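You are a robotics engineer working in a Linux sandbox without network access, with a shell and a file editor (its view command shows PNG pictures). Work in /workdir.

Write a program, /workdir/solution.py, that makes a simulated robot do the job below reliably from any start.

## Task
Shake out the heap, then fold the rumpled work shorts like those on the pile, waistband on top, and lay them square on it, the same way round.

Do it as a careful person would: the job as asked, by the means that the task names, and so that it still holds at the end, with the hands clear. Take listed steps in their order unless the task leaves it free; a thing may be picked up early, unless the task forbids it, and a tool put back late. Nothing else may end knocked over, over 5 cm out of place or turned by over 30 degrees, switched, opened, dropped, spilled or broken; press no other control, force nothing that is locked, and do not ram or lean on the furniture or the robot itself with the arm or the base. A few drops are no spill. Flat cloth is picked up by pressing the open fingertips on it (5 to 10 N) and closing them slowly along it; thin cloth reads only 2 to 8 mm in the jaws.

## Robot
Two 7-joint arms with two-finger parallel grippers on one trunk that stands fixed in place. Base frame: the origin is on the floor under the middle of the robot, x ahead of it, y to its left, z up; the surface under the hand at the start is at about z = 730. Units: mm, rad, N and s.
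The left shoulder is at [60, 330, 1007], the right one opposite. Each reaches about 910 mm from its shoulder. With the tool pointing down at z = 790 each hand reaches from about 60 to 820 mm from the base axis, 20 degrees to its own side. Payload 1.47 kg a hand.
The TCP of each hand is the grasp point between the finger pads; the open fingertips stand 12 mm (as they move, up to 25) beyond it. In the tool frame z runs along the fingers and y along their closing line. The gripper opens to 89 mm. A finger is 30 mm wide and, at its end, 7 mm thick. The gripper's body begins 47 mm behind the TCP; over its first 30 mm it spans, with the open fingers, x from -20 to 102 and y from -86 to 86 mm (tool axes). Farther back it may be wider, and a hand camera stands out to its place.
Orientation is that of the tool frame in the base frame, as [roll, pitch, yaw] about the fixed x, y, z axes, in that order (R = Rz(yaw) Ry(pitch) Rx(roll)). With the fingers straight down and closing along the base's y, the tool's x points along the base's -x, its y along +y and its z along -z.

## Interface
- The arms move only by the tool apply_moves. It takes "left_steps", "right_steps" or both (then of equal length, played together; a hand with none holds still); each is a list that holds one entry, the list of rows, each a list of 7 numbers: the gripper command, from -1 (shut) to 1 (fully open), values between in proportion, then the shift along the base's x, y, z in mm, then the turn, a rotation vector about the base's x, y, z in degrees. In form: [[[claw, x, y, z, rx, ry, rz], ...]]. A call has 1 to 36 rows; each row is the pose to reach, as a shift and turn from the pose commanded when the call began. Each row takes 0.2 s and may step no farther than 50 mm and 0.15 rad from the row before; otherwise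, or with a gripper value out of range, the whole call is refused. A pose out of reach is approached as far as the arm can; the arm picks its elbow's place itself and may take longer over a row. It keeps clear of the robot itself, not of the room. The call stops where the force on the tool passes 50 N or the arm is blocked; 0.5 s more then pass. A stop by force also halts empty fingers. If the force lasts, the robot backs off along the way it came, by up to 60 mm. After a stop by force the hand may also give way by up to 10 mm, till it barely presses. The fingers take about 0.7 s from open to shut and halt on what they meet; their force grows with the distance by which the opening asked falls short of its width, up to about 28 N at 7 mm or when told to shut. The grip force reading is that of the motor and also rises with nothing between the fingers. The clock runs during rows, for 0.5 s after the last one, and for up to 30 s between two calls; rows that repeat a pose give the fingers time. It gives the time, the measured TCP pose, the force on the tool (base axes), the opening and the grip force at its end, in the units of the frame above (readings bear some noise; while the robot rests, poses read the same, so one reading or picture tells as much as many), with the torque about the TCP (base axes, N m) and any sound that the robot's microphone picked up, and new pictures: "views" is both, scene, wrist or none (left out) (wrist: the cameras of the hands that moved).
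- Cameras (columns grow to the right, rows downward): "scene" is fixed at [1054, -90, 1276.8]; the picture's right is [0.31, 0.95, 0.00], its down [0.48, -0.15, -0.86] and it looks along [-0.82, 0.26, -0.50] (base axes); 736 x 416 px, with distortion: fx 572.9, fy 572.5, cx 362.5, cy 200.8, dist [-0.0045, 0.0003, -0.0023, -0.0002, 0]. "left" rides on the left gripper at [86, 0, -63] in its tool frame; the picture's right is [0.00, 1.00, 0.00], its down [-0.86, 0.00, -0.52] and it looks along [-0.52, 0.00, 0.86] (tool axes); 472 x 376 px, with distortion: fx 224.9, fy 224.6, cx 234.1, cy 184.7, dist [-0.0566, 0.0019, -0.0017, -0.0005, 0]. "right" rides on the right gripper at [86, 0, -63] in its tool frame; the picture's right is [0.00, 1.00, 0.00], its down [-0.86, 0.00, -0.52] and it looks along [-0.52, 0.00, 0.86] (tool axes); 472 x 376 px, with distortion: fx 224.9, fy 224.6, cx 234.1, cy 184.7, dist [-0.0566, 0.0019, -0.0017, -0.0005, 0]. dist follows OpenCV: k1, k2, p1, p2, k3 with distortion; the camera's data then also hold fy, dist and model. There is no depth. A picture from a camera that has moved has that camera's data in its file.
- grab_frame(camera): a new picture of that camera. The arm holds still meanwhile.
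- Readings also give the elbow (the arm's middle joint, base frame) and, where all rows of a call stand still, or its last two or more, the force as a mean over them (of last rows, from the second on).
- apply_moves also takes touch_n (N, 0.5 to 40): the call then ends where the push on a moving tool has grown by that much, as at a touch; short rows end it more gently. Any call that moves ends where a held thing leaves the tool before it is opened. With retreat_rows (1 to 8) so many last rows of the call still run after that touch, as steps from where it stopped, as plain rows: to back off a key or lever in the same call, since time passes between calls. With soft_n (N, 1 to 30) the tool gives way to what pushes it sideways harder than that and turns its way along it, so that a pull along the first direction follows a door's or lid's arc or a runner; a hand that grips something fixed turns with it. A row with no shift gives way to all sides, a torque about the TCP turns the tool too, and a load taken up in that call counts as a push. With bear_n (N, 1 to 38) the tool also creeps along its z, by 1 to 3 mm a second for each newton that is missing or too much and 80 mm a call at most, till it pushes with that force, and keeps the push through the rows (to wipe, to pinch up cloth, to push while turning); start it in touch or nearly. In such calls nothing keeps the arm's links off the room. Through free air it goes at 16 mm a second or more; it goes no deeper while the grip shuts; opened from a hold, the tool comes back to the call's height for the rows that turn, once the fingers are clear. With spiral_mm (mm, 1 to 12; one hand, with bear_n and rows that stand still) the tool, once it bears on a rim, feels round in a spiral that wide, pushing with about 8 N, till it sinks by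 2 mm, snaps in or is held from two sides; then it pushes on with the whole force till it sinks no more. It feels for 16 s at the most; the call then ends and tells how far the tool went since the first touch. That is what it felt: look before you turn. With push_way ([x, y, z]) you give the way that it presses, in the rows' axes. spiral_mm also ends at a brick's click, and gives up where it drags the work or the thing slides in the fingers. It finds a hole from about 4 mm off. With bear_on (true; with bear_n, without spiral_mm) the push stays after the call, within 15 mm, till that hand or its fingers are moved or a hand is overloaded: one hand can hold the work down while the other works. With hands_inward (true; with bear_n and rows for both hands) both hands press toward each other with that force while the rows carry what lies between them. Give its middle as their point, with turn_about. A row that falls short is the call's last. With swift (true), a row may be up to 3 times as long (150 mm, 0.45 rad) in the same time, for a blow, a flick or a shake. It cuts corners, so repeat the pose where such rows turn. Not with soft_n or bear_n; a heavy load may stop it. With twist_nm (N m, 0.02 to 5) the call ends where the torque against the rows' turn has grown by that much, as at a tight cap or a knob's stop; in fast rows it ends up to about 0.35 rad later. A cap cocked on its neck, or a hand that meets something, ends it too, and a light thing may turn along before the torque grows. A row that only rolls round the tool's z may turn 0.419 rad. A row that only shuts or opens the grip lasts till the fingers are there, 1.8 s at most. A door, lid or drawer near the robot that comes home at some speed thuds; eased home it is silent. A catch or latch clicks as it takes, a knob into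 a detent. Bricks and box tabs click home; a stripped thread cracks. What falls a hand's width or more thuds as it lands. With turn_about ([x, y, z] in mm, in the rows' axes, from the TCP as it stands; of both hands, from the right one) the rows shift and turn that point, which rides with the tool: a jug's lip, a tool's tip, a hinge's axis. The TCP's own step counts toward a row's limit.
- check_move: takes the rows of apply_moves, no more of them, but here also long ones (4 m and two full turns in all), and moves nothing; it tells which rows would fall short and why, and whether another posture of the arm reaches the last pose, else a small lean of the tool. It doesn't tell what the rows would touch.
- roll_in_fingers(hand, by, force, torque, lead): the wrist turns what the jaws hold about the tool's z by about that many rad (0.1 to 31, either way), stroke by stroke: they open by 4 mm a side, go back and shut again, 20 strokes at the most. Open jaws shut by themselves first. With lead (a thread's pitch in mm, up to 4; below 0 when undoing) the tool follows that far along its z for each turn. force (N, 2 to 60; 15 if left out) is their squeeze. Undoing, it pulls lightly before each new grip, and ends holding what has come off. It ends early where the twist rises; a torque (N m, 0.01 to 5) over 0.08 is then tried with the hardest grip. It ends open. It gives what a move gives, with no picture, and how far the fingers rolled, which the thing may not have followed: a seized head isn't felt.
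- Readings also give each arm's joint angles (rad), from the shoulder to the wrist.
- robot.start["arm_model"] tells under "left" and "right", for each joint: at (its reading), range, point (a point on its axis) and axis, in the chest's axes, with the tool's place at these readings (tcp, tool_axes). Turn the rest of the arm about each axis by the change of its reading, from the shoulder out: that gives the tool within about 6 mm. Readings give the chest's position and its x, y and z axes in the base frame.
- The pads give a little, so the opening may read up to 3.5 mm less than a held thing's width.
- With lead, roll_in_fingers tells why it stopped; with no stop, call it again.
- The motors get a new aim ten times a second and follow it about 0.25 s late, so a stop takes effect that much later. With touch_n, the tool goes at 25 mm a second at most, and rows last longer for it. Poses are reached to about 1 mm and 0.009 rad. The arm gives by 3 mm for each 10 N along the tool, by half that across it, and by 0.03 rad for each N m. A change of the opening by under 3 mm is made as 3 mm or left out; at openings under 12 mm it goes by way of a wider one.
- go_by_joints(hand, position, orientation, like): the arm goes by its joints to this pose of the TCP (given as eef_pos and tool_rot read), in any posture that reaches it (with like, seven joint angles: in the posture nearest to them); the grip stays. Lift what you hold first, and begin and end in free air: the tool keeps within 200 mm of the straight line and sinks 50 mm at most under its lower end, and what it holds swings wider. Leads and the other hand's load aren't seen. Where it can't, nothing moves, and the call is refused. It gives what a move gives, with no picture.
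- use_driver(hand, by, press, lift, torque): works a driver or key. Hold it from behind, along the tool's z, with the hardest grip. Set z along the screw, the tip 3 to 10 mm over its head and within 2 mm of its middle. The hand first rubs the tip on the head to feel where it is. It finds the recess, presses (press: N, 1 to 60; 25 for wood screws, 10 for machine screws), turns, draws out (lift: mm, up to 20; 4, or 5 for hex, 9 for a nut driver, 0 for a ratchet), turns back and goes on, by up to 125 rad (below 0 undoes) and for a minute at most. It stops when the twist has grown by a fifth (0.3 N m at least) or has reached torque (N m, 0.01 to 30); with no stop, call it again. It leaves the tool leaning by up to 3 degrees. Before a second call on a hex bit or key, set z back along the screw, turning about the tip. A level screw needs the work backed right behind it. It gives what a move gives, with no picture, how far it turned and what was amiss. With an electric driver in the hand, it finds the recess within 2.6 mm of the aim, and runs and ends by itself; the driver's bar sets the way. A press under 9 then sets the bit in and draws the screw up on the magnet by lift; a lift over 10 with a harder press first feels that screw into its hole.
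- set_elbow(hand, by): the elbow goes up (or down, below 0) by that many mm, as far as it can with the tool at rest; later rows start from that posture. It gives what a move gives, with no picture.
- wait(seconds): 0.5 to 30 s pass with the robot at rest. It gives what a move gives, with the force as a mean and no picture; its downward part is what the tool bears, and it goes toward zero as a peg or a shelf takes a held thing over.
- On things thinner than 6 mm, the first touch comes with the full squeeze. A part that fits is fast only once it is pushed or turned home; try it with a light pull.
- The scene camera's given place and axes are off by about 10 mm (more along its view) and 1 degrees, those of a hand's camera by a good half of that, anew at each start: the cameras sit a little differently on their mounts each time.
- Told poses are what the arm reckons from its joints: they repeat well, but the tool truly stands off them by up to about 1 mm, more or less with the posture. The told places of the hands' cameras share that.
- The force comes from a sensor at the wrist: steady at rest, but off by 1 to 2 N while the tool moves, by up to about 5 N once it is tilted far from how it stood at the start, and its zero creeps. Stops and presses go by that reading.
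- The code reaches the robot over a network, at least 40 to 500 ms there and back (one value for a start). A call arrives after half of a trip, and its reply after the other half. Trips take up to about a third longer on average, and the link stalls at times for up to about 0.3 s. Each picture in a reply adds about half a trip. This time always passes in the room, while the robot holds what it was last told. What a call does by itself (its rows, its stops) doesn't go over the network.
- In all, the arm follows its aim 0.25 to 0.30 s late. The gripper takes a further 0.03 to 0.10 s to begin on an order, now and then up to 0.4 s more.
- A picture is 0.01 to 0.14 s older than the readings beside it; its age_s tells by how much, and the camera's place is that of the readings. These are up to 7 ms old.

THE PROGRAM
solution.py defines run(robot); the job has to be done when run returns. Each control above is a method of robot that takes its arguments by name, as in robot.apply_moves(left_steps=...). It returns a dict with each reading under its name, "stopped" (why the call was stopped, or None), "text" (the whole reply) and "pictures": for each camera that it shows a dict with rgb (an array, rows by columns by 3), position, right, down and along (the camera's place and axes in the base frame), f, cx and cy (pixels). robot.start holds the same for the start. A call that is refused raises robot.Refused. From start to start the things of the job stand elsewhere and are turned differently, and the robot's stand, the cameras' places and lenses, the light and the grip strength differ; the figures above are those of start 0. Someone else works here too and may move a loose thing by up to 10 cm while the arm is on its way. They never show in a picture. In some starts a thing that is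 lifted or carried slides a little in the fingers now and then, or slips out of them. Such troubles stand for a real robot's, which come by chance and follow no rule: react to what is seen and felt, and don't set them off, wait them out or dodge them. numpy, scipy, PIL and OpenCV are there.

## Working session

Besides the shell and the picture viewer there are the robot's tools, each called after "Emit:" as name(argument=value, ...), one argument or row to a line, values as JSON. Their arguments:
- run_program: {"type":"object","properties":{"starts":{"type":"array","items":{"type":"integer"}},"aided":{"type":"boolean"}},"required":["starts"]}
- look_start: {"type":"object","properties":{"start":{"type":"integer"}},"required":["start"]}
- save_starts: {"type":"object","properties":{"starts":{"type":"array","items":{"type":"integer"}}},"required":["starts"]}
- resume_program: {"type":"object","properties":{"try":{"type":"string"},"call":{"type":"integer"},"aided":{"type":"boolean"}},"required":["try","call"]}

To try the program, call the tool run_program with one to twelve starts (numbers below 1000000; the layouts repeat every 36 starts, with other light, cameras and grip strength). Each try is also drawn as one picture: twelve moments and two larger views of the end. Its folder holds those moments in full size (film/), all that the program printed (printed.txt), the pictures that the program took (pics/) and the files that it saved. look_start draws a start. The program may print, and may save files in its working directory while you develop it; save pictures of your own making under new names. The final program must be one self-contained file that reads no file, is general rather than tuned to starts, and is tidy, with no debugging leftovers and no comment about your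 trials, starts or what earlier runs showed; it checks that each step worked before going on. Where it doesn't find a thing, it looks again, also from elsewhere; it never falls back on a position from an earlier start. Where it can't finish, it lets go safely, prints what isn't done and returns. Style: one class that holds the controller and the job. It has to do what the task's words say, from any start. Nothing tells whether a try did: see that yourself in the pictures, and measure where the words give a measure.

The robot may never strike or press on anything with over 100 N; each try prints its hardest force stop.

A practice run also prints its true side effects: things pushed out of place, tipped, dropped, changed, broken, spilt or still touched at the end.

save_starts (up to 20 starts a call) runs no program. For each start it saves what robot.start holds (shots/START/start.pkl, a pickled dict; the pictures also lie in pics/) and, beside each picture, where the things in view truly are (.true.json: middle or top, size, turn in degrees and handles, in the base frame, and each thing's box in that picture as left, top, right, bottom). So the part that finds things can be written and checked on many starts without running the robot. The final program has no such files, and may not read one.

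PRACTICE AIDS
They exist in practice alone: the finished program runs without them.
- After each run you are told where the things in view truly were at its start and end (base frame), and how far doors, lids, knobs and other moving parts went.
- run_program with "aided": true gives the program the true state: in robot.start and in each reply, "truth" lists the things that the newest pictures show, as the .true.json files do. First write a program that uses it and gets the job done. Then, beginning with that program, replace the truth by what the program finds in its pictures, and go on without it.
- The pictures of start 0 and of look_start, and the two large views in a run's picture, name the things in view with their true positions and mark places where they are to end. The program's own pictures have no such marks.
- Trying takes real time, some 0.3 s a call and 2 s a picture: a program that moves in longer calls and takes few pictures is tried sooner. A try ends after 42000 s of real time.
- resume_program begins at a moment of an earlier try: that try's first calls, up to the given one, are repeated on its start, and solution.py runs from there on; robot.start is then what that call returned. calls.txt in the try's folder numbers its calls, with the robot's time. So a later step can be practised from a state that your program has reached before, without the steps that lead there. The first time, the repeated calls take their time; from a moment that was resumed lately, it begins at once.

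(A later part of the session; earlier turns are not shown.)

```bash
cd /workdir && sed -n 420,800p core.py
```

```text
        for shift in ((0, 0), (0, 120), (0, -120)):
            self.pictures = [self.look(left=self.eye([*(middle + shift + aside), self.table + 450], 0, lean))["left"]
                             for aside, lean in (((0, 40), (22, 0)), ((110, -60), (8, 10)))]
            parts = self.blobs(self.cloth_map(self.pictures, self.table + height, skip_pile=False), 30000)
            if parts:
                return max(parts, key=lambda part: GRID[part][:, 1].mean())
        raise Unfinished("the pile is not to be seen")

    def find_pile(self):
        """Finds where the folded shorts lie and how they are turned. Returns True if their outline is clear."""
        mask = self.view_pile(np.array([540.0, 620.0]) if self.pile is None else self.pile[:2], 38)
        self.pile, misfit = fit(PACKET, mask, range(-45, 46, 15))
        self.pile_rim = placed(PACKET, self.pile)
        return np.percentile(abs(misfit), 90) < 7

    def floor(self, point):
        """The height of what lies under the cloth at this point: table, board or pile."""
        u, v = placed(point - self.pile[:2], [0, 0, -self.pile[2]])
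        if abs(u) < 160 and abs(v) < 180:
            return self.table + PILE_TOP
        return self.table + (BOARD_TOP if max(abs(u - 4), abs(v - 5)) < BOARD_HALF + 20 else 0)

    def free_width(self):
        """How far to the left the table is free of the board."""
        return placed(np.array([(1, -1), (-1, -1)]) * BOARD_HALF + (4, 5), self.pile)[:, 1].min()

    def find_edge(self):
        """The y of the table's right edge, as the sharpest line along x that all pictures agree on."""
        xs, ys = np.arange(260, 800, 6.0), np.arange(-180, 20, 1.0)
        points, scores = np.stack(np.broadcast_arrays(xs[:, None], ys, self.table), -1), []
        for pic in self.pictures:
            u, v = self.project(pic, points)
            colour = np.log(cv2.remap(pic["rgb"].astype(np.float32), u, v, cv2.INTER_LINEAR) + 8)
            shown = cv2.remap(self.clear_of_fingers(pic), u, v, cv2.INTER_NEAREST).all(1)
            change = np.linalg.norm(ndimage.gaussian_filter1d(colour, 1.5, axis=1, order=1), axis=2)
            scores.append(np.median(change[shown], 0))
        return ys[np.argmax(np.min(scores, 0))]

    def survey(self):
        """Looks at the free part of the table from above and returns the shorts' silhouette."""
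        self.move({h: self.at(h, np.r_[self.pose[h][:2], max(self.pose[h][2], self.table + 150)]) for h in HANDS})
        self.move({"right": self.rest_pose("right")})
        self.straighten("right")
        for views in ((([620, 180, 1230], (22, -5)), ([420, 180, 1230], (10, -5))),
                      (([720, 80, 1180], (30, -10)), ([520, 420, 1230], (15, 0)))):
            self.pictures = [self.look(left=self.eye(place, 0, lean))["left"] for place, lean in views]
            self.straighten("left")
            if self.edge is None:
                self.edge = self.find_edge()
            parts = self.blobs(self.cloth_map(self.pictures, self.table + 6), 12000)
            if parts:
                return parts[0]
        raise Unfinished("the shorts are not to be seen on the table")

    def feel_table(self, mask):
        """Touches a bare spot of the table to learn its height."""
        spots = np.array([(x, y) for x in (320, 520, 700) for y in (40, 180, 320)], float)
        spot = spots[np.argmax(distance_to(mask)(spots))]
        low, high = (self.stance("left", spot, 0, 0, self.table + height, turns=[0])[0] for height in (-15, 25))
        self.move({"left": self.at("left", high[:3] + (0, 0, 150), 0, SHUT)}, {"left": high})
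        if not self.move({"left": low}, step=10, touch_n=4):
            self.table = self.pose["left"][2] + 24 * self.rotation(self.pose["left"])[2, 2]
        self.move({"left": self.shifted("left", (0, 0, 170))})

    def trace_seam(self, start, along, inward, length, height):
        """Follows the thin dark line under the waistband, whose upper edge sets out from start.

        Returns how clear it is and its points."""
        steps, depths = np.arange(0, length, 4.0), np.arange(-20, 104, 2.0)
        points = start + steps[:, None, None] * along + depths[:, None] * inward
        dark = np.zeros((len(steps), len(depths) - 6))
        for pic in self.pictures:
            u, v = self.project(pic, np.dstack([points, np.full(points.shape[:2], height)]))
            shade = cv2.remap(np.log(pic["rgb"].mean(2) + 5).astype(np.float32), u, v, cv2.INTER_CUBIC)
            shown = cv2.remap(self.clear_of_fingers(pic), u, v, cv2.INTER_NEAREST)[:, 3:-3] > 0
            line = np.minimum(shade[:, :-6], shade[:, 6:]) - shade[:, 3:-3] - 0.5 * abs(shade[:, :-6] - shade[:, 6:])
            dark = np.maximum(dark, shown * ndimage.median_filter(ndimage.maximum_filter1d(line, 2, axis=1), (5, 1)))
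        score = np.clip(dark / 0.035, 0, 2) - 1
        score[0] -= 1e3 * (abs(depths[3:-3] - 42) > 14)
        for row, last in zip(score[1:], score):
            row += np.maximum(last, ndimage.maximum_filter1d(last, 3) - 1)
        end, depth = np.unravel_index(np.argmax(score), score.shape)
        seam = []
        for step in range(end, -1, -1):
            if seam:
                depth = np.argmax(score[step] - np.abs(np.arange(score.shape[1]) - depth) ** 10.0)
            seam.insert(0, points[step, depth + 3])
        return score.max(), np.array(seam)

    @staticmethod
    def tips(rim):
        """Indices of a rim's convex corners."""
        turn = bends(rim)[0]
        return np.flatnonzero((turn > 30) & (turn == ndimage.maximum_filter1d(turn, 13, mode="wrap")))

    def waistband(self, mask):
        """The waistband's upper edge, from a corner on as far as it shows: (points, way inward, whether whole)."""
        rim, distance = smooth_rim(mask), distance_to(mask)
        tips, options = self.tips(rim), [(18, None, None, False)]
        for tip in tips:
            for side in (1, -1):
                run = rim[(tip + side * np.arange(8, 38)) % len(rim)]
                along = unit(run[-1] - run[0])
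                inward = side * np.array([-along[1], along[0]])
                if abs((run - run[0]) @ inward).max() > 12:
                    continue
                start = run.mean(0) + ((rim[tip] - run.mean(0)) @ along) * along
                score, seam = self.trace_seam(start, along, inward, 390, self.table + 8)
                if len(seam) > 45 and abs(distance(seam[14:36]) + 47).max() < 22:
                    edge = seam - 42 * inward
                    edge[0] = rim[tip]
                    last = min(rim[tips], key=lambda point: np.linalg.norm(point - edge[-1]))
                    whole = 335 < np.linalg.norm(last - edge[0]) < 410 and abs((last - edge[-1]) @ inward) < 25 \
                        and np.linalg.norm(last - edge[-1]) < 70
                    if whole:
                        edge[-1] = last
                    options.append((score + 20 * whole, edge, inward, whole))
        return max(options, key=lambda option: option[0])[1:]

    # ---- Handling cloth ----

    def on_table(self, point):
        return point[0] > TABLE_NEAR + 20 and point[1] > self.edge + 20 and self.floor(point) < self.table + 20

    def tipped(self, tip, yaw, lean=(0, 0), grip=SHUT):
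        """The pose that has the middle of the fingertips at this place."""
        pose = np.r_[tip, yaw, lean, grip]
        pose[:3] -= (12 if grip == OPEN else 24) * self.rotation(pose)[:, 2]
        return pose

    def stance(self, hand, point, yaw, slack=60, height=None, grip=SHUT, turns=range(-3, 4), least_lean=-20):
        """A pose with both fingertips level on a point, as near the yaw or its opposite as the arm can; its cost."""
        bearing = heading(point - self.shoulder[hand][:2])
        height = self.floor(point) if height is None else height
        options = [(1e4, None)]
        for off in np.arange(-slack, slack + 1, 7.5):
            for turn in yaw + off + 180 * np.array(turns):
                for lean in np.arange(least_lean, 46, 5.0) if abs(turn - bearing) < 150 else ():
                    pose = self.tipped([*point, height + 12 * abs(toward(lean)[1])], turn, lean * toward(turn), grip)
                    span = self.stretch_of(hand, pose)
                    if span < 640:
                        options.append((0.5 * abs(off) + 0.6 * abs(lean) + 0.05 * abs(turn - bearing)
                                        + max(span - 625, 0) + 0.5 * max(CRAMPED[hand] - span, 0), pose))
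        return min(options, key=lambda option: option[0])[::-1]

    def closing_way(self, pose, out):
        """The level direction of the closing line, on the side of out; zero where it runs across that."""
        way = self.rotation(pose)[:2, 1]
        share = 0 if out is None else way @ out
        return np.r_[way * np.sign(share) * (abs(share) > 0.5), 0]

    def pinch(self, poses, outs=None, opening=60.0, clear=100.0, press=7.0):
        """Presses the open fingers on the cloth, shuts them and lifts a little. Returns True if all hands hold it.

        With ways out of the cloth, the inner finger stays at the pose and the outer one comes to it."""
        slide = {h: self.closing_way(p, outs and outs[h]) * opening / 2 for h, p in poses.items()}

        def over(height):
            return {h: np.r_[p[:3] + slide[h] + (0, 0, height), p[3:6], opening / 44.5 - 1] for h, p in poses.items()}
        high = {h: self.at(h, p[:3] + [0, 0, 60], p[3], p[6]) for h, p in over(clear).items()}
        self.move(high, over(clear))
        idle = self.pushes(poses)
        press += max(idle.mean(), 0)
        if self.move(over(12)):
            for _ in range(4):
                self.move({h: self.shifted(h) for h in poses}, {"rows": 3}, bear_n=press)
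                if (self.pushes(poses) - idle).min() > 2.5:
                    break
            shut = {h: self.shifted(h, -slide[h], SHUT) for h in poses}
            for _ in range(2):
                if self.move(dict(shut, rows=5), {"rows": 2}, bear_n=press):
                    break
            self.move({h: self.shifted(h, (0, 0, 25)) for h in poses})
            if self.holds(*poses):
                self.holding = set(poses)
                return True
        self.let_go(poses)
        return False

    def pushes(self, hands):
        """The force that each hand reads against its fingertips."""
        return np.array([-self.rotation(self.pose[h])[:, 2] @ self.reading[h + "_wrist_force"] for h in hands])

    def holds(self, *hands):
        return all(self.pose[h][6] == SHUT and self.reading[h + "_width"] > 0.8 for h in hands)

    def let_go(self, hands):
        """Opens the fingers, draws them back and lifts the hands clear."""
        self.holding -= set(hands)
        self.released = [self.pose[h][:2] for h in hands]
        back = {h: self.shifted(h, -60 * self.rotation(self.pose[h])[:, 2], 0.0) for h in hands}
        self.move(dict({h: self.shifted(h, grip=0.0) for h in hands}, rows=2), {"rows": 1})
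        self.move(back, {h: self.at(h, np.r_[p[:2], max(p[2], self.table + 200)], grip=0.0) for h, p in back.items()})

    def smooth_out(self, outs, opening=45.0, press=3.0):
        """Lets go at the table, the outer finger of each hand stroking the pinched edge out of its pleat."""
        slide = {h: self.closing_way(self.pose[h], out) * opening / 2 for h, out in outs.items()}
        press += max(self.pushes(outs).mean(), 0)
        self.move({h: self.shifted(h) for h in outs}, {"rows": 1}, bear_n=press)
        self.move(dict({h: self.shifted(h, slide[h], opening / 44.5 - 1) for h in outs}, rows=4), {"rows": 1},
                  bear_n=press)
        self.released = [self.pose[h][:2] for h in outs]
        self.move({h: self.shifted(h, (0, 0, 8)) for h in outs}, {"rows": 2},
                  {h: self.shifted(h, (0, 0, 50)) for h in outs})

    def shake(self, hands, size=110):
        """Shakes what the hands hold up and down and to and fro."""
        legs = [{h: self.shifted(h, size * np.array(by)) for h in hands}
                for by in ((0, 0, -1), (0, 0, 0), (0, 0, -1), (0, 0, 0), (0.55, 0, -0.2), (-0.3, 0, 0), (0, 0, 0))]
        self.move(*legs, {"rows": 2}, step=140, swift=True)

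    def carry(self, *stations, step=48.0, way=None, **options):
        """Moves through stations {hand: (place, yaw)}, leaning the hands on the way as their reach asks."""
        now = {h: self.pose[h][:4] for h in stations[0]}
        legs = []
        for station in stations:
            goal = {h: np.r_[place, now[h][3] if yaw is None else yaw] for h, (place, yaw) in station.items()}
            count = int(np.ceil(max(np.linalg.norm((goal[h] - now[h])[:3]) for h in now) / (2.9 * step) + 1e-6))
            for i in range(count):
                between = {h: now[h] + (goal[h] - now[h]) * (i + 1) / count for h in now}
                legs.append({h: self.at(h, p[:3], p[3], way=way) for h, p in between.items()})
            now = goal
        return self.move(*legs, step=step, **options)

    # ---- The board under the pile ----

    def plan_push(self, way, length, turn, aside, mask):
        """Poses of the left hand for a push at aside mm from an edge's middle, or None if it can't be made."""
        start = np.r_[placed([4, 5], self.pile), self.pile[2] + way]

        def station(part, gap=0.0):
            angle = turn * part
            middle = start[:2] + length * part * np.sinc(angle / 360) * toward(start[2] + angle / 2)
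            return placed([-BOARD_HALF - 14 - gap, aside], [*middle, start[2] + angle]), start[2] + angle

        stations = [station(0, 24)] + [station(part) for part in np.linspace(0, 1, int(length / 60) + 2)]
        stations.append(station(1, 12))
        point, angle = stations[0]
        if mask is not None and distance_to(mask)(placed([(0, -50), (0, 50)], [*point, angle])).min() < 28:
            return None
        plans = [[self.stance("left", point, angle, 0, self.table + 4, OPEN, [k], -20 if k % 2 else 20)
                  for point, angle in stations] for k in range(-3, 3)]
        poses, costs = zip(*min(plans, key=lambda plan: sum(cost for _, cost in plan)))
        return poses if sum(costs) < 1e4 else None

    def push_board(self, way, length, turn, mask):
        """Slides the board along one of its axes with the open left fingers, turning it on the way."""
        lever = -135 ** 2 * np.radians(1) / length        # mm off the middle for each degree of turn
        for aside in sorted(np.arange(-130, 131, 20.0), key=lambda aside: abs(aside - lever * turn)):
            forced = (aside - np.clip(aside - lever * turn, -30, 30)) / lever
            part = min(1, 14 / max(abs(forced - turn), 1))
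            poses = self.plan_push(way, length * part, forced * part, aside, mask)
            if poses:
                break
        else:
            return False
        above = [pose + [0, 0, height, 0, 0, 0, 0] for pose, height in ((poses[0], 130), (poses[0], 48), (poses[-1], 130))]
        self.move({"left": self.at("left", above[0][:3] + [0, 0, 60], above[0][3], OPEN)},
                  {"left": above[0]}, {"left": above[1]})
        landed = self.move({"left": poses[0]}, touch_n=5)
        if landed:
            self.move(*({"left": pose} for pose in poses[1:]), step=20)
        self.move({"left": self.shifted("left", (0, 0, 130))})
        self.find_pile()
        return True

    def move_board(self, goal, tolerance, mask=None):
        """Slides the board till the pile lies at goal [x, y, turn]."""
        for _ in range(8):
            turn = goal[2] - self.pile[2]
            u, v = placed(goal[:2] - self.pile[:2], [0, 0, -self.pile[2] - turn / 2])
            if max(abs(u), abs(v)) < tolerance and abs(turn) < tolerance / 3:
                return True
            pushes = [(90 if v > 0 else -90, abs(v)), (0 if u > 0 else 180, abs(u))]
            pushes = [push for push in pushes if push[1] > tolerance] or [max(pushes, key=lambda push: push[1])]
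            for way, length in pushes:
                share = turn * length / sum(push[1] for push in pushes)
                if self.push_board(way, max(length, abs(share) / 0.37), share, mask):
                    break
            else:
                return False
        return False

    def check_pile(self):
        """Looks whether someone has moved the pile; the place where it belongs then moves with it."""
        before = self.pile
        if not self.find_pile():
            self.pile, self.pile_rim = before, placed(PACKET, before)
        elif np.linalg.norm((self.pile - before)[:2]) > 35:
            self.home += self.pile - before

    def has_room(self):
        return self.free_width() > self.edge + 545

    def make_room(self, mask=None):
        """Slides the board to the left if the spread shorts would reach it. Returns True if it pushed."""
        if self.has_room() or mask is not None and distance_to(mask)(spaced(self.pile_rim, 10)).min() < 30:
            return False
        length = max(self.edge + 775 - self.pile[1], 30)
        return self.push_board(90, length, np.clip(-self.pile[2], -0.3 * length, 0.3 * length), mask)

    # ---- Shaking out ----

    def tip_grips(self, mask):
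        """Places to pinch at the silhouette's corners: (point, direction out of the cloth, sharpness)."""
        rim = smooth_rim(mask)
        turn, out = bends(rim)
        grips = []
        for index in self.tips(rim):
            for inset in (22, 35, 50, 70):
                point = rim[index] - inset * out[index]
                if self.on_table(point):
                    grips.append((point, heading(out[index]), turn[index] - 1.5 * (inset - 22)))
                    break
        return grips

    def hang_by_one(self, mask):
        """Lifts the shorts by the corner that hung lowest, shakes them and draws them out over the table."""
        origin = self.released[0] if len(self.released) == 1 else GRID[mask].mean(0)
        options = [(1e3, None)]
        for point, out, sharpness in self.tip_grips(mask):
            pose, cost = self.stance("left", point, out)
            options.append((cost - np.linalg.norm(point - origin) - 0.2 * sharpness, pose))
        pose = min(options, key=lambda option: option[0])[1]
        if pose is None:
            inner = GRID[ndimage.binary_erosion(mask, iterations=12)]
            if len(inner):
                pose = self.stance("left", inner[np.argmin(np.linalg.norm(inner - (480, 180), axis=1))], 0, 90)[0]
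        if pose is None:
            raise Unfinished("the shorts lie out of reach")
        if self.pinch({"left": pose}, opening=70, clear=140):
            self.shake_and_draw_out()

    def shake_and_draw_out(self):
        """Shakes what the left hand holds and draws it out over the table."""
        side = np.clip(self.free_width() - 110, 110, 420)
        self.carry({"left": ([*self.pose["left"][:2], self.pose["left"][2] + 180], None)},
                   {"left": ([600, min(side, 200), self.table + 670], 0)})
        self.shake(["left"])
        self.carry({"left": ([800, side, self.table + 600], None)}, {"left": ([760, side - 30, self.table + 430], None)},
                   {"left": ([310, 50, self.table + 50], None)})
        self.let_go(["left"])

    def put_down(self):
        """Clears the empty hands away and lays what a hand still holds on the free part of the table."""
        empty = [h for h in HANDS if h not in self.holding]
        try:
            if empty:
                self.let_go(empty)
                self.move({h: self.rest_pose(h) for h in empty})
            self.released = []
            if len(self.holding) == 2:
                self.lay_toward_robot(np.linalg.norm((self.pose["left"] - self.pose["right"])[:2]))
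            for hand in list(self.holding):
                rise = np.r_[self.pose[hand][:2], max(self.pose[hand][2], self.table + 400)]
                self.carry({hand: (rise, None)}, *({hand: ([x, 90, self.table + height], 20)}
                                                   for x, height in ((620, 560), (760, 440), (480, 60))))
                self.let_go([hand])
        except Slipped:
            self.put_down()

    def plan_pair(self, points, yaws):
        """Plans a pinch at two points, the left hand's first: (cost, poses, swing that brings them abreast)."""
        swing = wrap(90 - heading(points[0] - points[1]))
        poses, cost = {}, 0.5 * abs(swing)
        for hand, point, yaw in zip(HANDS, points, yaws):
            poses[hand], price = self.stance(hand, point, wrap(yaw, 180))
            cost += price
        if cost < 1e3 and abs(swing) < 125 and self.clearance(poses) > 15:
            return cost, poses, swing
        return np.inf, None, None

    def lift_pair(self, poses, swing, widest, yaws=None):
        """Brings two pinched places up abreast, draws the cloth between them taut and shakes it. Returns the gap."""
        swung = {h: np.clip(poses[h][3] + swing, -110, 135) for h in HANDS}
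        yaws = swung if yaws is None else {h: np.clip(swung[h] + wrap(yaws[h] - swung[h], 180), -135, 135) for h in HANDS}
        first = np.linalg.norm((poses["left"] - poses["right"])[:2])
        gap, middle = min(first - 10, widest), (poses["left"] + poses["right"])[:2] / 2
        stations = []
        for part in (0.0, 0.33, 0.67, 1.0):
            half = toward(90 - swing * (1 - part)) * (first - 10 + (gap - first + 10) * part) / 2
```

```bash
cd /workdir && sed -n 800,1141p core.py
```

```text
            half = toward(90 - swing * (1 - part)) * (first - 10 + (gap - first + 10) * part) / 2
            centre = middle + (np.array([560, 180]) - middle) * part
            stations.append({h: ([*(centre + side * half), self.table + 170 + 430 * part],
                                 poses[h][3] + (yaws[h] - poses[h][3]) * part) for h, side in SIDES})
        self.carry(*stations)
        if gap < widest - 5:
            self.move({h: self.shifted(h, [0, side * (widest - gap) / 2, 0]) for h, side in SIDES}, touch_n=2.5)
            self.move({h: self.shifted(h, [0, -3 * side, 0]) for h, side in SIDES})
        self.shake(HANDS)
        return self.pose["left"][1] - self.pose["right"][1]

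    def abreast(self, x, y, height, gap):
        return {h: ([x, y + side * gap / 2, self.table + height], None) for h, side in SIDES}

    def lay_toward_robot(self, gap):
        """Draws what hangs from both hands over the table, so that its lower end lies far from the robot."""
        room = min(self.free_width(), self.edge + 600) - self.edge
        y = self.edge + room / 2 + 10
        far = min(y + 60, 60 + gap / 2)
        self.carry(*(self.abreast(*station) for station in (
            (790, far, 560, gap), (815, far, 410, gap), (660, (y + far) / 2, 390, gap), (300, y, 45, min(gap, room - 70)))))
        self.let_go(HANDS)

    def astride(self, x, y, height, turn, gap, yaws):
        """A station with the line between the hands turned, and the hands with it."""
        return {h: ([*((x, y) + side * gap / 2 * toward(90 + turn)), self.table + height],
                    np.clip(yaws[h] + turn, -135, 135)) for h, side in SIDES}

    def lay_by_waist(self, stations, gap, outs):
        """Draws shorts that hang by the waist through stations (x, y, height, turn) and lets go at the last."""
        yaws = {h: self.pose[h][3] for h in HANDS}
        *way, end = (self.astride(*station, gap, yaws) for station in stations)
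        self.carry(*way)
        self.touch_down({h: np.array(place[:2]) for h, (place, _) in end.items()},
                        {h: toward(heading(out) + stations[-1][3]) for h, out in outs.items()})

    def lay_flat(self, gap, outs, aside):
        """Lays the shorts with their hems near and their right seam just over the table's edge."""
        y = self.edge + HOLD_WIDTH - LAY_OVERHANG - 5 + aside
        self.lay_by_waist([(x, y + (x - 483) * np.tan(np.radians(SLANT)), height, SLANT)
                           for x, height in ((215, 560), (220, 425), (380, 395), (690, 75), (712, 0))], gap, outs)

    def lay_sideways(self, gap, outs):
        """Lays the shorts with their waistband along the table's edge, so that the hands can change ends."""
        self.lay_by_waist([(500, 270, 570, 40), (455, 305, 520, 75), (455, 305, 425, 78), (480, 185, 395, 82),
                           (510, 55, 75, 92), (515, 35, 0, 93)], gap, outs)

    def touch_down(self, points, outs):
        """Brings the pinched corners down to these points and lets go of them."""
        self.holding = set()
        poses = {h: self.stance(h, points[h], self.pose[h][3], 45, self.table + 6, turns=[0])[0] for h in HANDS}
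        if all(pose is not None for pose in poses.values()) and self.move(poses, step=25):
            self.smooth_out(outs)
        else:
            self.let_go(HANDS)

    def shows_back(self, mask):
        """Whether the back lies up: there the seam under the waistband runs straight, in front it dips."""
        edge, inward, whole = self.waistband(mask)
        if not whole or self.history.count("turn") >= TURNS:
            return None
        seam = edge[1:-1] + 42 * inward
        way, depth = np.linalg.norm(seam - seam[0], axis=1), seam @ inward - distance_to(mask)(seam)
        first, middle, last = (np.median(depth[np.argsort(abs(way - at))[:12]]) for at in (65, 185, 305))
        return middle - (first + last) / 2 < 7.5

    def hold_by_waist(self, mask):
        """Takes the shorts by their waistband and lays them flat, front up. Returns False if it is not at hand."""
        edge, inward, whole = self.waistband(mask)
        if edge is None or np.linalg.norm(edge[-1] - edge[0]) < 280:
            return False
        whole = whole and np.linalg.norm(edge[-1] - edge[0]) > 345
        grips = []
        for end, corner in ((edge, True), (edge[::-1] if whole else edge[:-12][:72][::-1], whole)):
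            along = unit(end[20] - end[3])
            deeper = unit(inward - (inward @ along) * along)
            point = end[0] + (26 * along + 26 * deeper if corner else 40 * deeper)
            if not self.on_table(point) or distance_to(mask)(point)[0] > -8:
                return False
            grips.append((point, -unit(deeper + corner * along), corner))
        grips.sort(key=lambda grip: grip[0] @ [-inward[1], inward[0]])
        back, options = self.shows_back(mask) if whole else None, []
        for turned, (left, right) in enumerate((grips, grips[::-1])):
            cost, poses, swing = self.plan_pair([left[0], right[0]], [heading(left[1]) + 90, heading(right[1]) + 90])
            wrong = back is not None and back != turned
            options.append((cost + 1e3 * wrong, poses, swing, wrong, dict(left=left, right=right)))
        _, poses, swing, wrong, grips = min(options, key=lambda option: option[0])
        if poses is None:
            return False
        self.history.append("turn" if wrong else "waist" if whole else "band")
        if self.pinch(poses, {h: grips[h][1] for h in HANDS}, 45):
            slants = {h: 45 * side * grips[h][2] for h, side in SIDES}
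            gap = self.lift_pair(poses, swing, 375, {h: slants[h] - 90 for h in HANDS})
            outs = {h: toward(slants[h]) for h in HANDS}
            if wrong:
                self.lay_sideways(gap, outs)
            else:
                self.lay_flat(gap, outs, np.sign(sum(slants.values())) * (172 - gap / 2))
        return True

    def hold_by_tips(self, mask):
        """Takes the shorts by two corners far apart, spreads and shakes them. Returns False if none will do."""
        grips, pairs = self.tip_grips(mask), []
        just_held = [any(np.linalg.norm(grip[0] - point) < 100 for point in self.released) for grip in grips]
        for i, a in enumerate(grips):
            for j, b in enumerate(grips[:i]):
                length = way_through(mask, a[0], b[0])
                fresh = just_held[i] + just_held[j] < (1 if self.history[-1] in ("waist", "band") else 2)
                if length > 400 and np.linalg.norm(a[0] - b[0]) > 200 and fresh:
                    pairs.append((length + 0.5 * (min(a[2], 100) + min(b[2], 100)), a, b))
        for _, a, b in sorted(pairs, key=lambda pair: -pair[0])[:3]:
            _, poses, swing = min((self.plan_pair([left[0], right[0]], [left[1], right[1]])
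                                   for left, right in ((a, b), (b, a))), key=lambda plan: plan[0])
            if poses:
                self.history.append("tips")
                if self.pinch(poses):
                    self.lay_toward_robot(self.lift_pair(poses, swing, 570))
                return True
        return False

    def spread(self, mask, smooth):
        """Takes the shorts one step nearer to lying flat; a hold that has just left them creased is not repeated."""
        if self.has_room() and self.history:
            spent = self.history[-1] == "waist" and not smooth or self.history[-2:] == ["band"] * 2
            if not spent and self.hold_by_waist(mask):
                return
            if self.history[-1] in ("one", "tips", "band", "waist", "turn") and self.history[-3:] != ["tips"] * 3 \
                    and self.hold_by_tips(mask):
                return
        self.history.append("one")
        self.hang_by_one(mask)

    # ---- Folding ----

    @staticmethod
    def sides_at(mask, place, s):
        """How far the silhouette reaches to the right and to the left of the centre line, s from the waist."""
        across = np.arange(-380, 380, 1.0)
        inside = across[distance_to(mask)(placed(np.c_[np.full(len(across), -s), across], place)) < 0]
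        return (inside.min(), inside.max()) if len(inside) else (0.0, 0.0)

    def lies_flat(self, mask):
        """The shorts' place if they lie flat with their hems near; else None."""
        place, misfit = fit(FLAT, mask, [SLANT], self.edge)
        limit = min(13 + 3 * self.history.count("waist"), 24)
        return place if np.percentile(abs(misfit), 90) < limit else None

    def overhangs(self, place):
        """How far the right seam stands over the table's edge, at the cross fold and at the hem."""
        return self.edge - placed([(-HOLD_AT, -HOLD_WIDTH), (-470, -297)], place)[:, 1]

    def lack_of_room(self, place):
        """How far flat shorts have to go to the left, lest they slide off the table once they are halved."""
        return max(self.overhangs(place) - (30, 42))

    def lies_halved(self, mask):
        """The shorts' place if one leg lies on the other; else None."""
        place, misfit = fit(HALF, mask, [SLANT], self.edge)
        return place if np.percentile(abs(misfit), 90) < 24 and abs(place[2] - SLANT) < 14 else None

    def fold_in_half(self, mask, place):
        """Lays the left leg on the right one. Returns True if the hands kept their hold."""
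        left, poses, start, end, outs = toward(place[2] + 90), {}, {}, {}, {}
        drag = max(self.lack_of_room(place), 0) * left
        for hand, s, inset, short in (("left", 100, 22, (0, 0)), ("right", 425, 17, (4, 26))):
            rim = [np.array([-at, self.sides_at(mask, place, at)[1]]) for at in (s - 20, s, s + 20)]
            along = unit(rim[0] - rim[2])
            out = np.array([-along[1], along[0]])
            point = rim[1] - inset * out
            start[hand], end[hand] = placed(point, place) + drag, placed(point * [1, -1] + short, place) + drag
            outs[hand] = placed(out, [0, 0, place[2]])
            yaw = heading(outs[hand]) - 90 * (hand == "left")
            poses[hand] = self.stance(hand, start[hand], yaw, 30, self.table)[0]
        if any(pose is None for pose in poses.values()):
            return False
        if not self.pinch({h: pose - np.r_[drag, np.zeros(5)] for h, pose in poses.items()}, outs, 40):
            return False
        self.holding, legs = set(), []
        if np.linalg.norm(drag) > 3:
            self.move({h: self.shifted(h, np.r_[drag, -12]) for h in HANDS}, step=12)
        for part, rise in ((0.06, 0.25), (0.25, 0.6), (0.5, 0.78), (0.75, 0.6), (0.94, 0.25), (1, 0)):
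            legs.append({})
            for h in HANDS:
                tip = np.r_[start[h] + (end[h] - start[h]) * part,
                            self.table + 12 + rise * np.linalg.norm(end[h] - start[h]) / 2]
                yaw = poses[h][3] + part * wrap(2 * (place[2] - poses[h][3]), 180)
                lean = self.at(h, tip + (0, 0, 24), yaw, way=toward(yaw) if h == "left" else None)[4:6]
                legs[-1][h] = self.tipped(tip, yaw, lean)
        held = self.move(*legs[:4], step=40)
        held = self.move(*legs[4:], step=25) and held and self.holds(*HANDS)
        self.move(dict({h: self.shifted(h, grip=-0.1) for h in HANDS}, rows=3), {"rows": 2},
                  dict({h: self.shifted(h, np.r_[-wipe * left, 4], -0.1) for h, wipe in zip(HANDS, (WIPE, 15))}, rows=3),
                  {h: self.shifted(h, np.r_[-(wipe + 15) * left, 60], -0.1) for h, wipe in zip(HANDS, (WIPE, 15))})
        self.released = []
        return held

    def take_at_fold(self, mask, place):
        """Grips all layers at either end of the cross fold. Returns the gap between the fingertips, or None."""
        left, inset = toward(place[2] + 90), INSET
        fold = placed([-HOLD_AT, self.sides_at(mask, place, HOLD_AT - 20)[1]], place)
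        pose = self.stance("left", fold - inset * left, place[2], 0, self.table + 4, turns=[0])[0]
        right = placed([-HOLD_AT, self.sides_at(mask, place, HOLD_AT)[0]], place)
        pull = self.edge - OVERHANG - min(right[1], fold[1] - HOLD_WIDTH + 10)
        seam = fold - left * (fold[1] - self.edge + 6) / left[1]
        if pose is None or not self.pinch({"left": pose}, {"left": left}, inset + 20, press=8):
            return None
        self.holding = set()
        self.move({"left": pose + np.r_[0, 0, 6, np.zeros(4)]}, {"left": pose + np.r_[pull * left, 6, np.zeros(4)]}, step=12)

        def beside(back, height, grip):
            pose = self.tipped([*(seam - back * left), self.table + height], place[2], 85 * left)
            return {"right": np.r_[pose[:6], grip]}
        if self.move(beside(80, 170, 0.5), beside(80, 0, 0.5)) and self.move(beside(0, 0, 0.5), step=25):
            self.move(beside(0, 2, -0.4), beside(0, 4, SHUT), {"rows": 1})
        if not self.holds(*HANDS):
            self.let_go(HANDS)
            return None
        self.holding = set(HANDS)
        return np.linalg.norm(fold - seam) + pull - inset

    def drape_on_pile(self, gap):
        """Lets both ends hang from the cross fold and draws them onto the pile, the legs underneath."""
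        turn = heading(self.pose["right"][4:6]) - 90
        yaw = self.pose["left"][3] - turn
        here = (self.pose["left"][:3] + 24 * self.rotation(self.pose["left"])[:, 2])[:2]

        def hold(point, angle, height, low=0.0):
            left = toward(angle + 90)
            return {"left": self.tipped([*point, height], yaw + angle, 10 * (1 - low) * toward(angle)),
                    "right": self.tipped([*(point - (gap - 1) * left), height], angle, (85 - 25 * low) * left)}

        def over(u, v, height, low=0.0):
            return hold(placed([u, v], self.pile), self.pile[2], self.table + PILE_TOP + height, low)
        self.move(hold(here, turn, self.table + 40), hold(here, turn, self.table + 370), step=35)
        self.shake(HANDS, 60)
        v = HAND_V
        self.move(over(200, v, 280), {"rows": 3})
        self.move(over(200, v, 212), over(110, v, 200), over(10, v, 115, 0.4), step=20)
        self.holding = set()
        for _ in range(2):
            if self.move(over(-75, v, 40, 0.9), over(END_U, v, 15, 1), step=15):
                break
        out = {h: np.r_[side * toward(self.pile[2] + 90), 0] for h, side in SIDES}
        self.move(dict({h: self.shifted(h, (0, 0, 4), -0.6) for h in HANDS}, rows=3), {"rows": 2})
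        self.move({h: self.shifted(h, 50 * out[h]) for h in HANDS}, step=15)
        self.move({h: self.shifted(h, 10 * out[h] + (0, 0, 50)) for h in HANDS},
                  {h: self.at(h, self.pose[h][:3] + 70 * out[h] + (0, 0, 220)) for h in HANDS})
        self.move({"right": self.rest_pose("right")})

    def measure_packet(self):
        """How far the cloth on the pile reaches beyond its near, right, far and left edge, and where the waist ends."""
        mask = self.view_pile(self.pile[:2], PILE_TOP + 4)
        rim = placed(outline(mask) - self.pile[:2], [0, 0, -self.pile[2]])
        beyond = np.r_[PACKET.min(0) - rim.min(0), rim.max(0) - PACKET.max(0)]
        score, seam = max((self.trace_seam(placed([u, 125], self.pile), toward(self.pile[2] - 90),
                                           toward(self.pile[2] + 180), 140, self.table + PILE_TOP + 12)
                           for u in (95, 120, 145, 170)), key=lambda traced: traced[0])
        waist = placed(seam - self.pile[:2], [0, 0, -self.pile[2]])[:, 0] + 42 - PACKET[:, 0].max()
        return beyond, waist if score > 10 else None

    def lies_neatly(self):
        beyond, waist = self.measure_packet()
        return True

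    def lift_off_pile(self):
        """Takes the badly laid shorts off the pile again."""
        self.make_room()
        pose = self.stance("left", placed([-40, 30], self.pile), self.pile[2], 90, self.table + PILE_TOP + 10)[0]
        if pose is None or not any(self.pinch({"left": pose}, opening=opening, press=5) for opening in (35, 50)):
            raise Unfinished("the shorts lie on the pile, but not neatly")
        self.carry({"left": ([*pose[:2], self.table + 480], None)})
        self.shake_and_draw_out()

    # ---- The job ----

    def advance(self):
        """Looks at the shorts and takes the next step. Returns True once they lie neatly on the pile."""
        mask = self.survey()
        if not self.history:
            self.feel_table(mask)
        last, place = self.history[-1] if self.history else None, None
        if last in ("halved", "take") and "halved" in self.history[-3:]:
            halved = self.lies_halved(mask)
            if halved is not None:
                return self.lay_on_pile(mask, halved)
        if last in ("waist", "band", "missed") and self.history[-3:] != ["missed"] * 3:
            place = self.lies_flat(mask)
        if place is not None and -55 < self.lack_of_room(place) < 40 and abs(place[2] - SLANT) < 6 \
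                and not (last == "band" and self.shows_back(mask)):
            self.history.append("halved" if self.fold_in_half(mask, place) else "missed")
        else:
            self.spread(self.survey() if self.make_room(mask) else mask, place is not None)
        return False

    def lay_on_pile(self, mask, place):
        """Brings the pile within reach of both hands, then folds the halved shorts across onto it."""
        self.check_pile()
        if np.linalg.norm((self.pile - NEAR_SPOT)[:2]) > 40:
            if not self.move_board(NEAR_SPOT, 15, mask) and np.linalg.norm((self.pile - NEAR_SPOT)[:2]) > 40:
                self.history.append("missed")
            return False
        self.rest()
        self.history.append("take")
        gap = self.take_at_fold(mask, place)
        if gap is None:
            return False
        self.drape_on_pile(gap)
        if self.lies_neatly():
            return True
        self.history.append("one")
        self.lift_off_pile()
        self.find_pile()
        return False

    def fold_onto_pile(self):
        self.get_bearings()
        for _ in range(ROUNDS):
            try:
                if self.advance():
                    return
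            except Slipped:
                self.history.append("missed")
                self.put_down()
        raise Unfinished("the shorts could not be folded neatly")

    def tidy_up(self):
        """Lets go, slides the board back to its place and takes the hands away."""
        if any(pose[6] < OPEN or pose[2] < self.table + 150 for pose in self.pose.values()):
            self.put_down()
        self.rest()
        if self.home is not None:
            self.move_board(self.home, 12)
            self.rest()
            if np.linalg.norm((self.pile - self.home)[:2]) > 40 or abs(self.pile[2] - self.home[2]) > 20:
                raise Unfinished("the board is not back in its place")

    def work(self):
        for step in (self.fold_onto_pile, self.tidy_up):
            try:
                step()
            except (Unfinished, self.robot.Refused) as trouble:
                print("Not done:", trouble)
```

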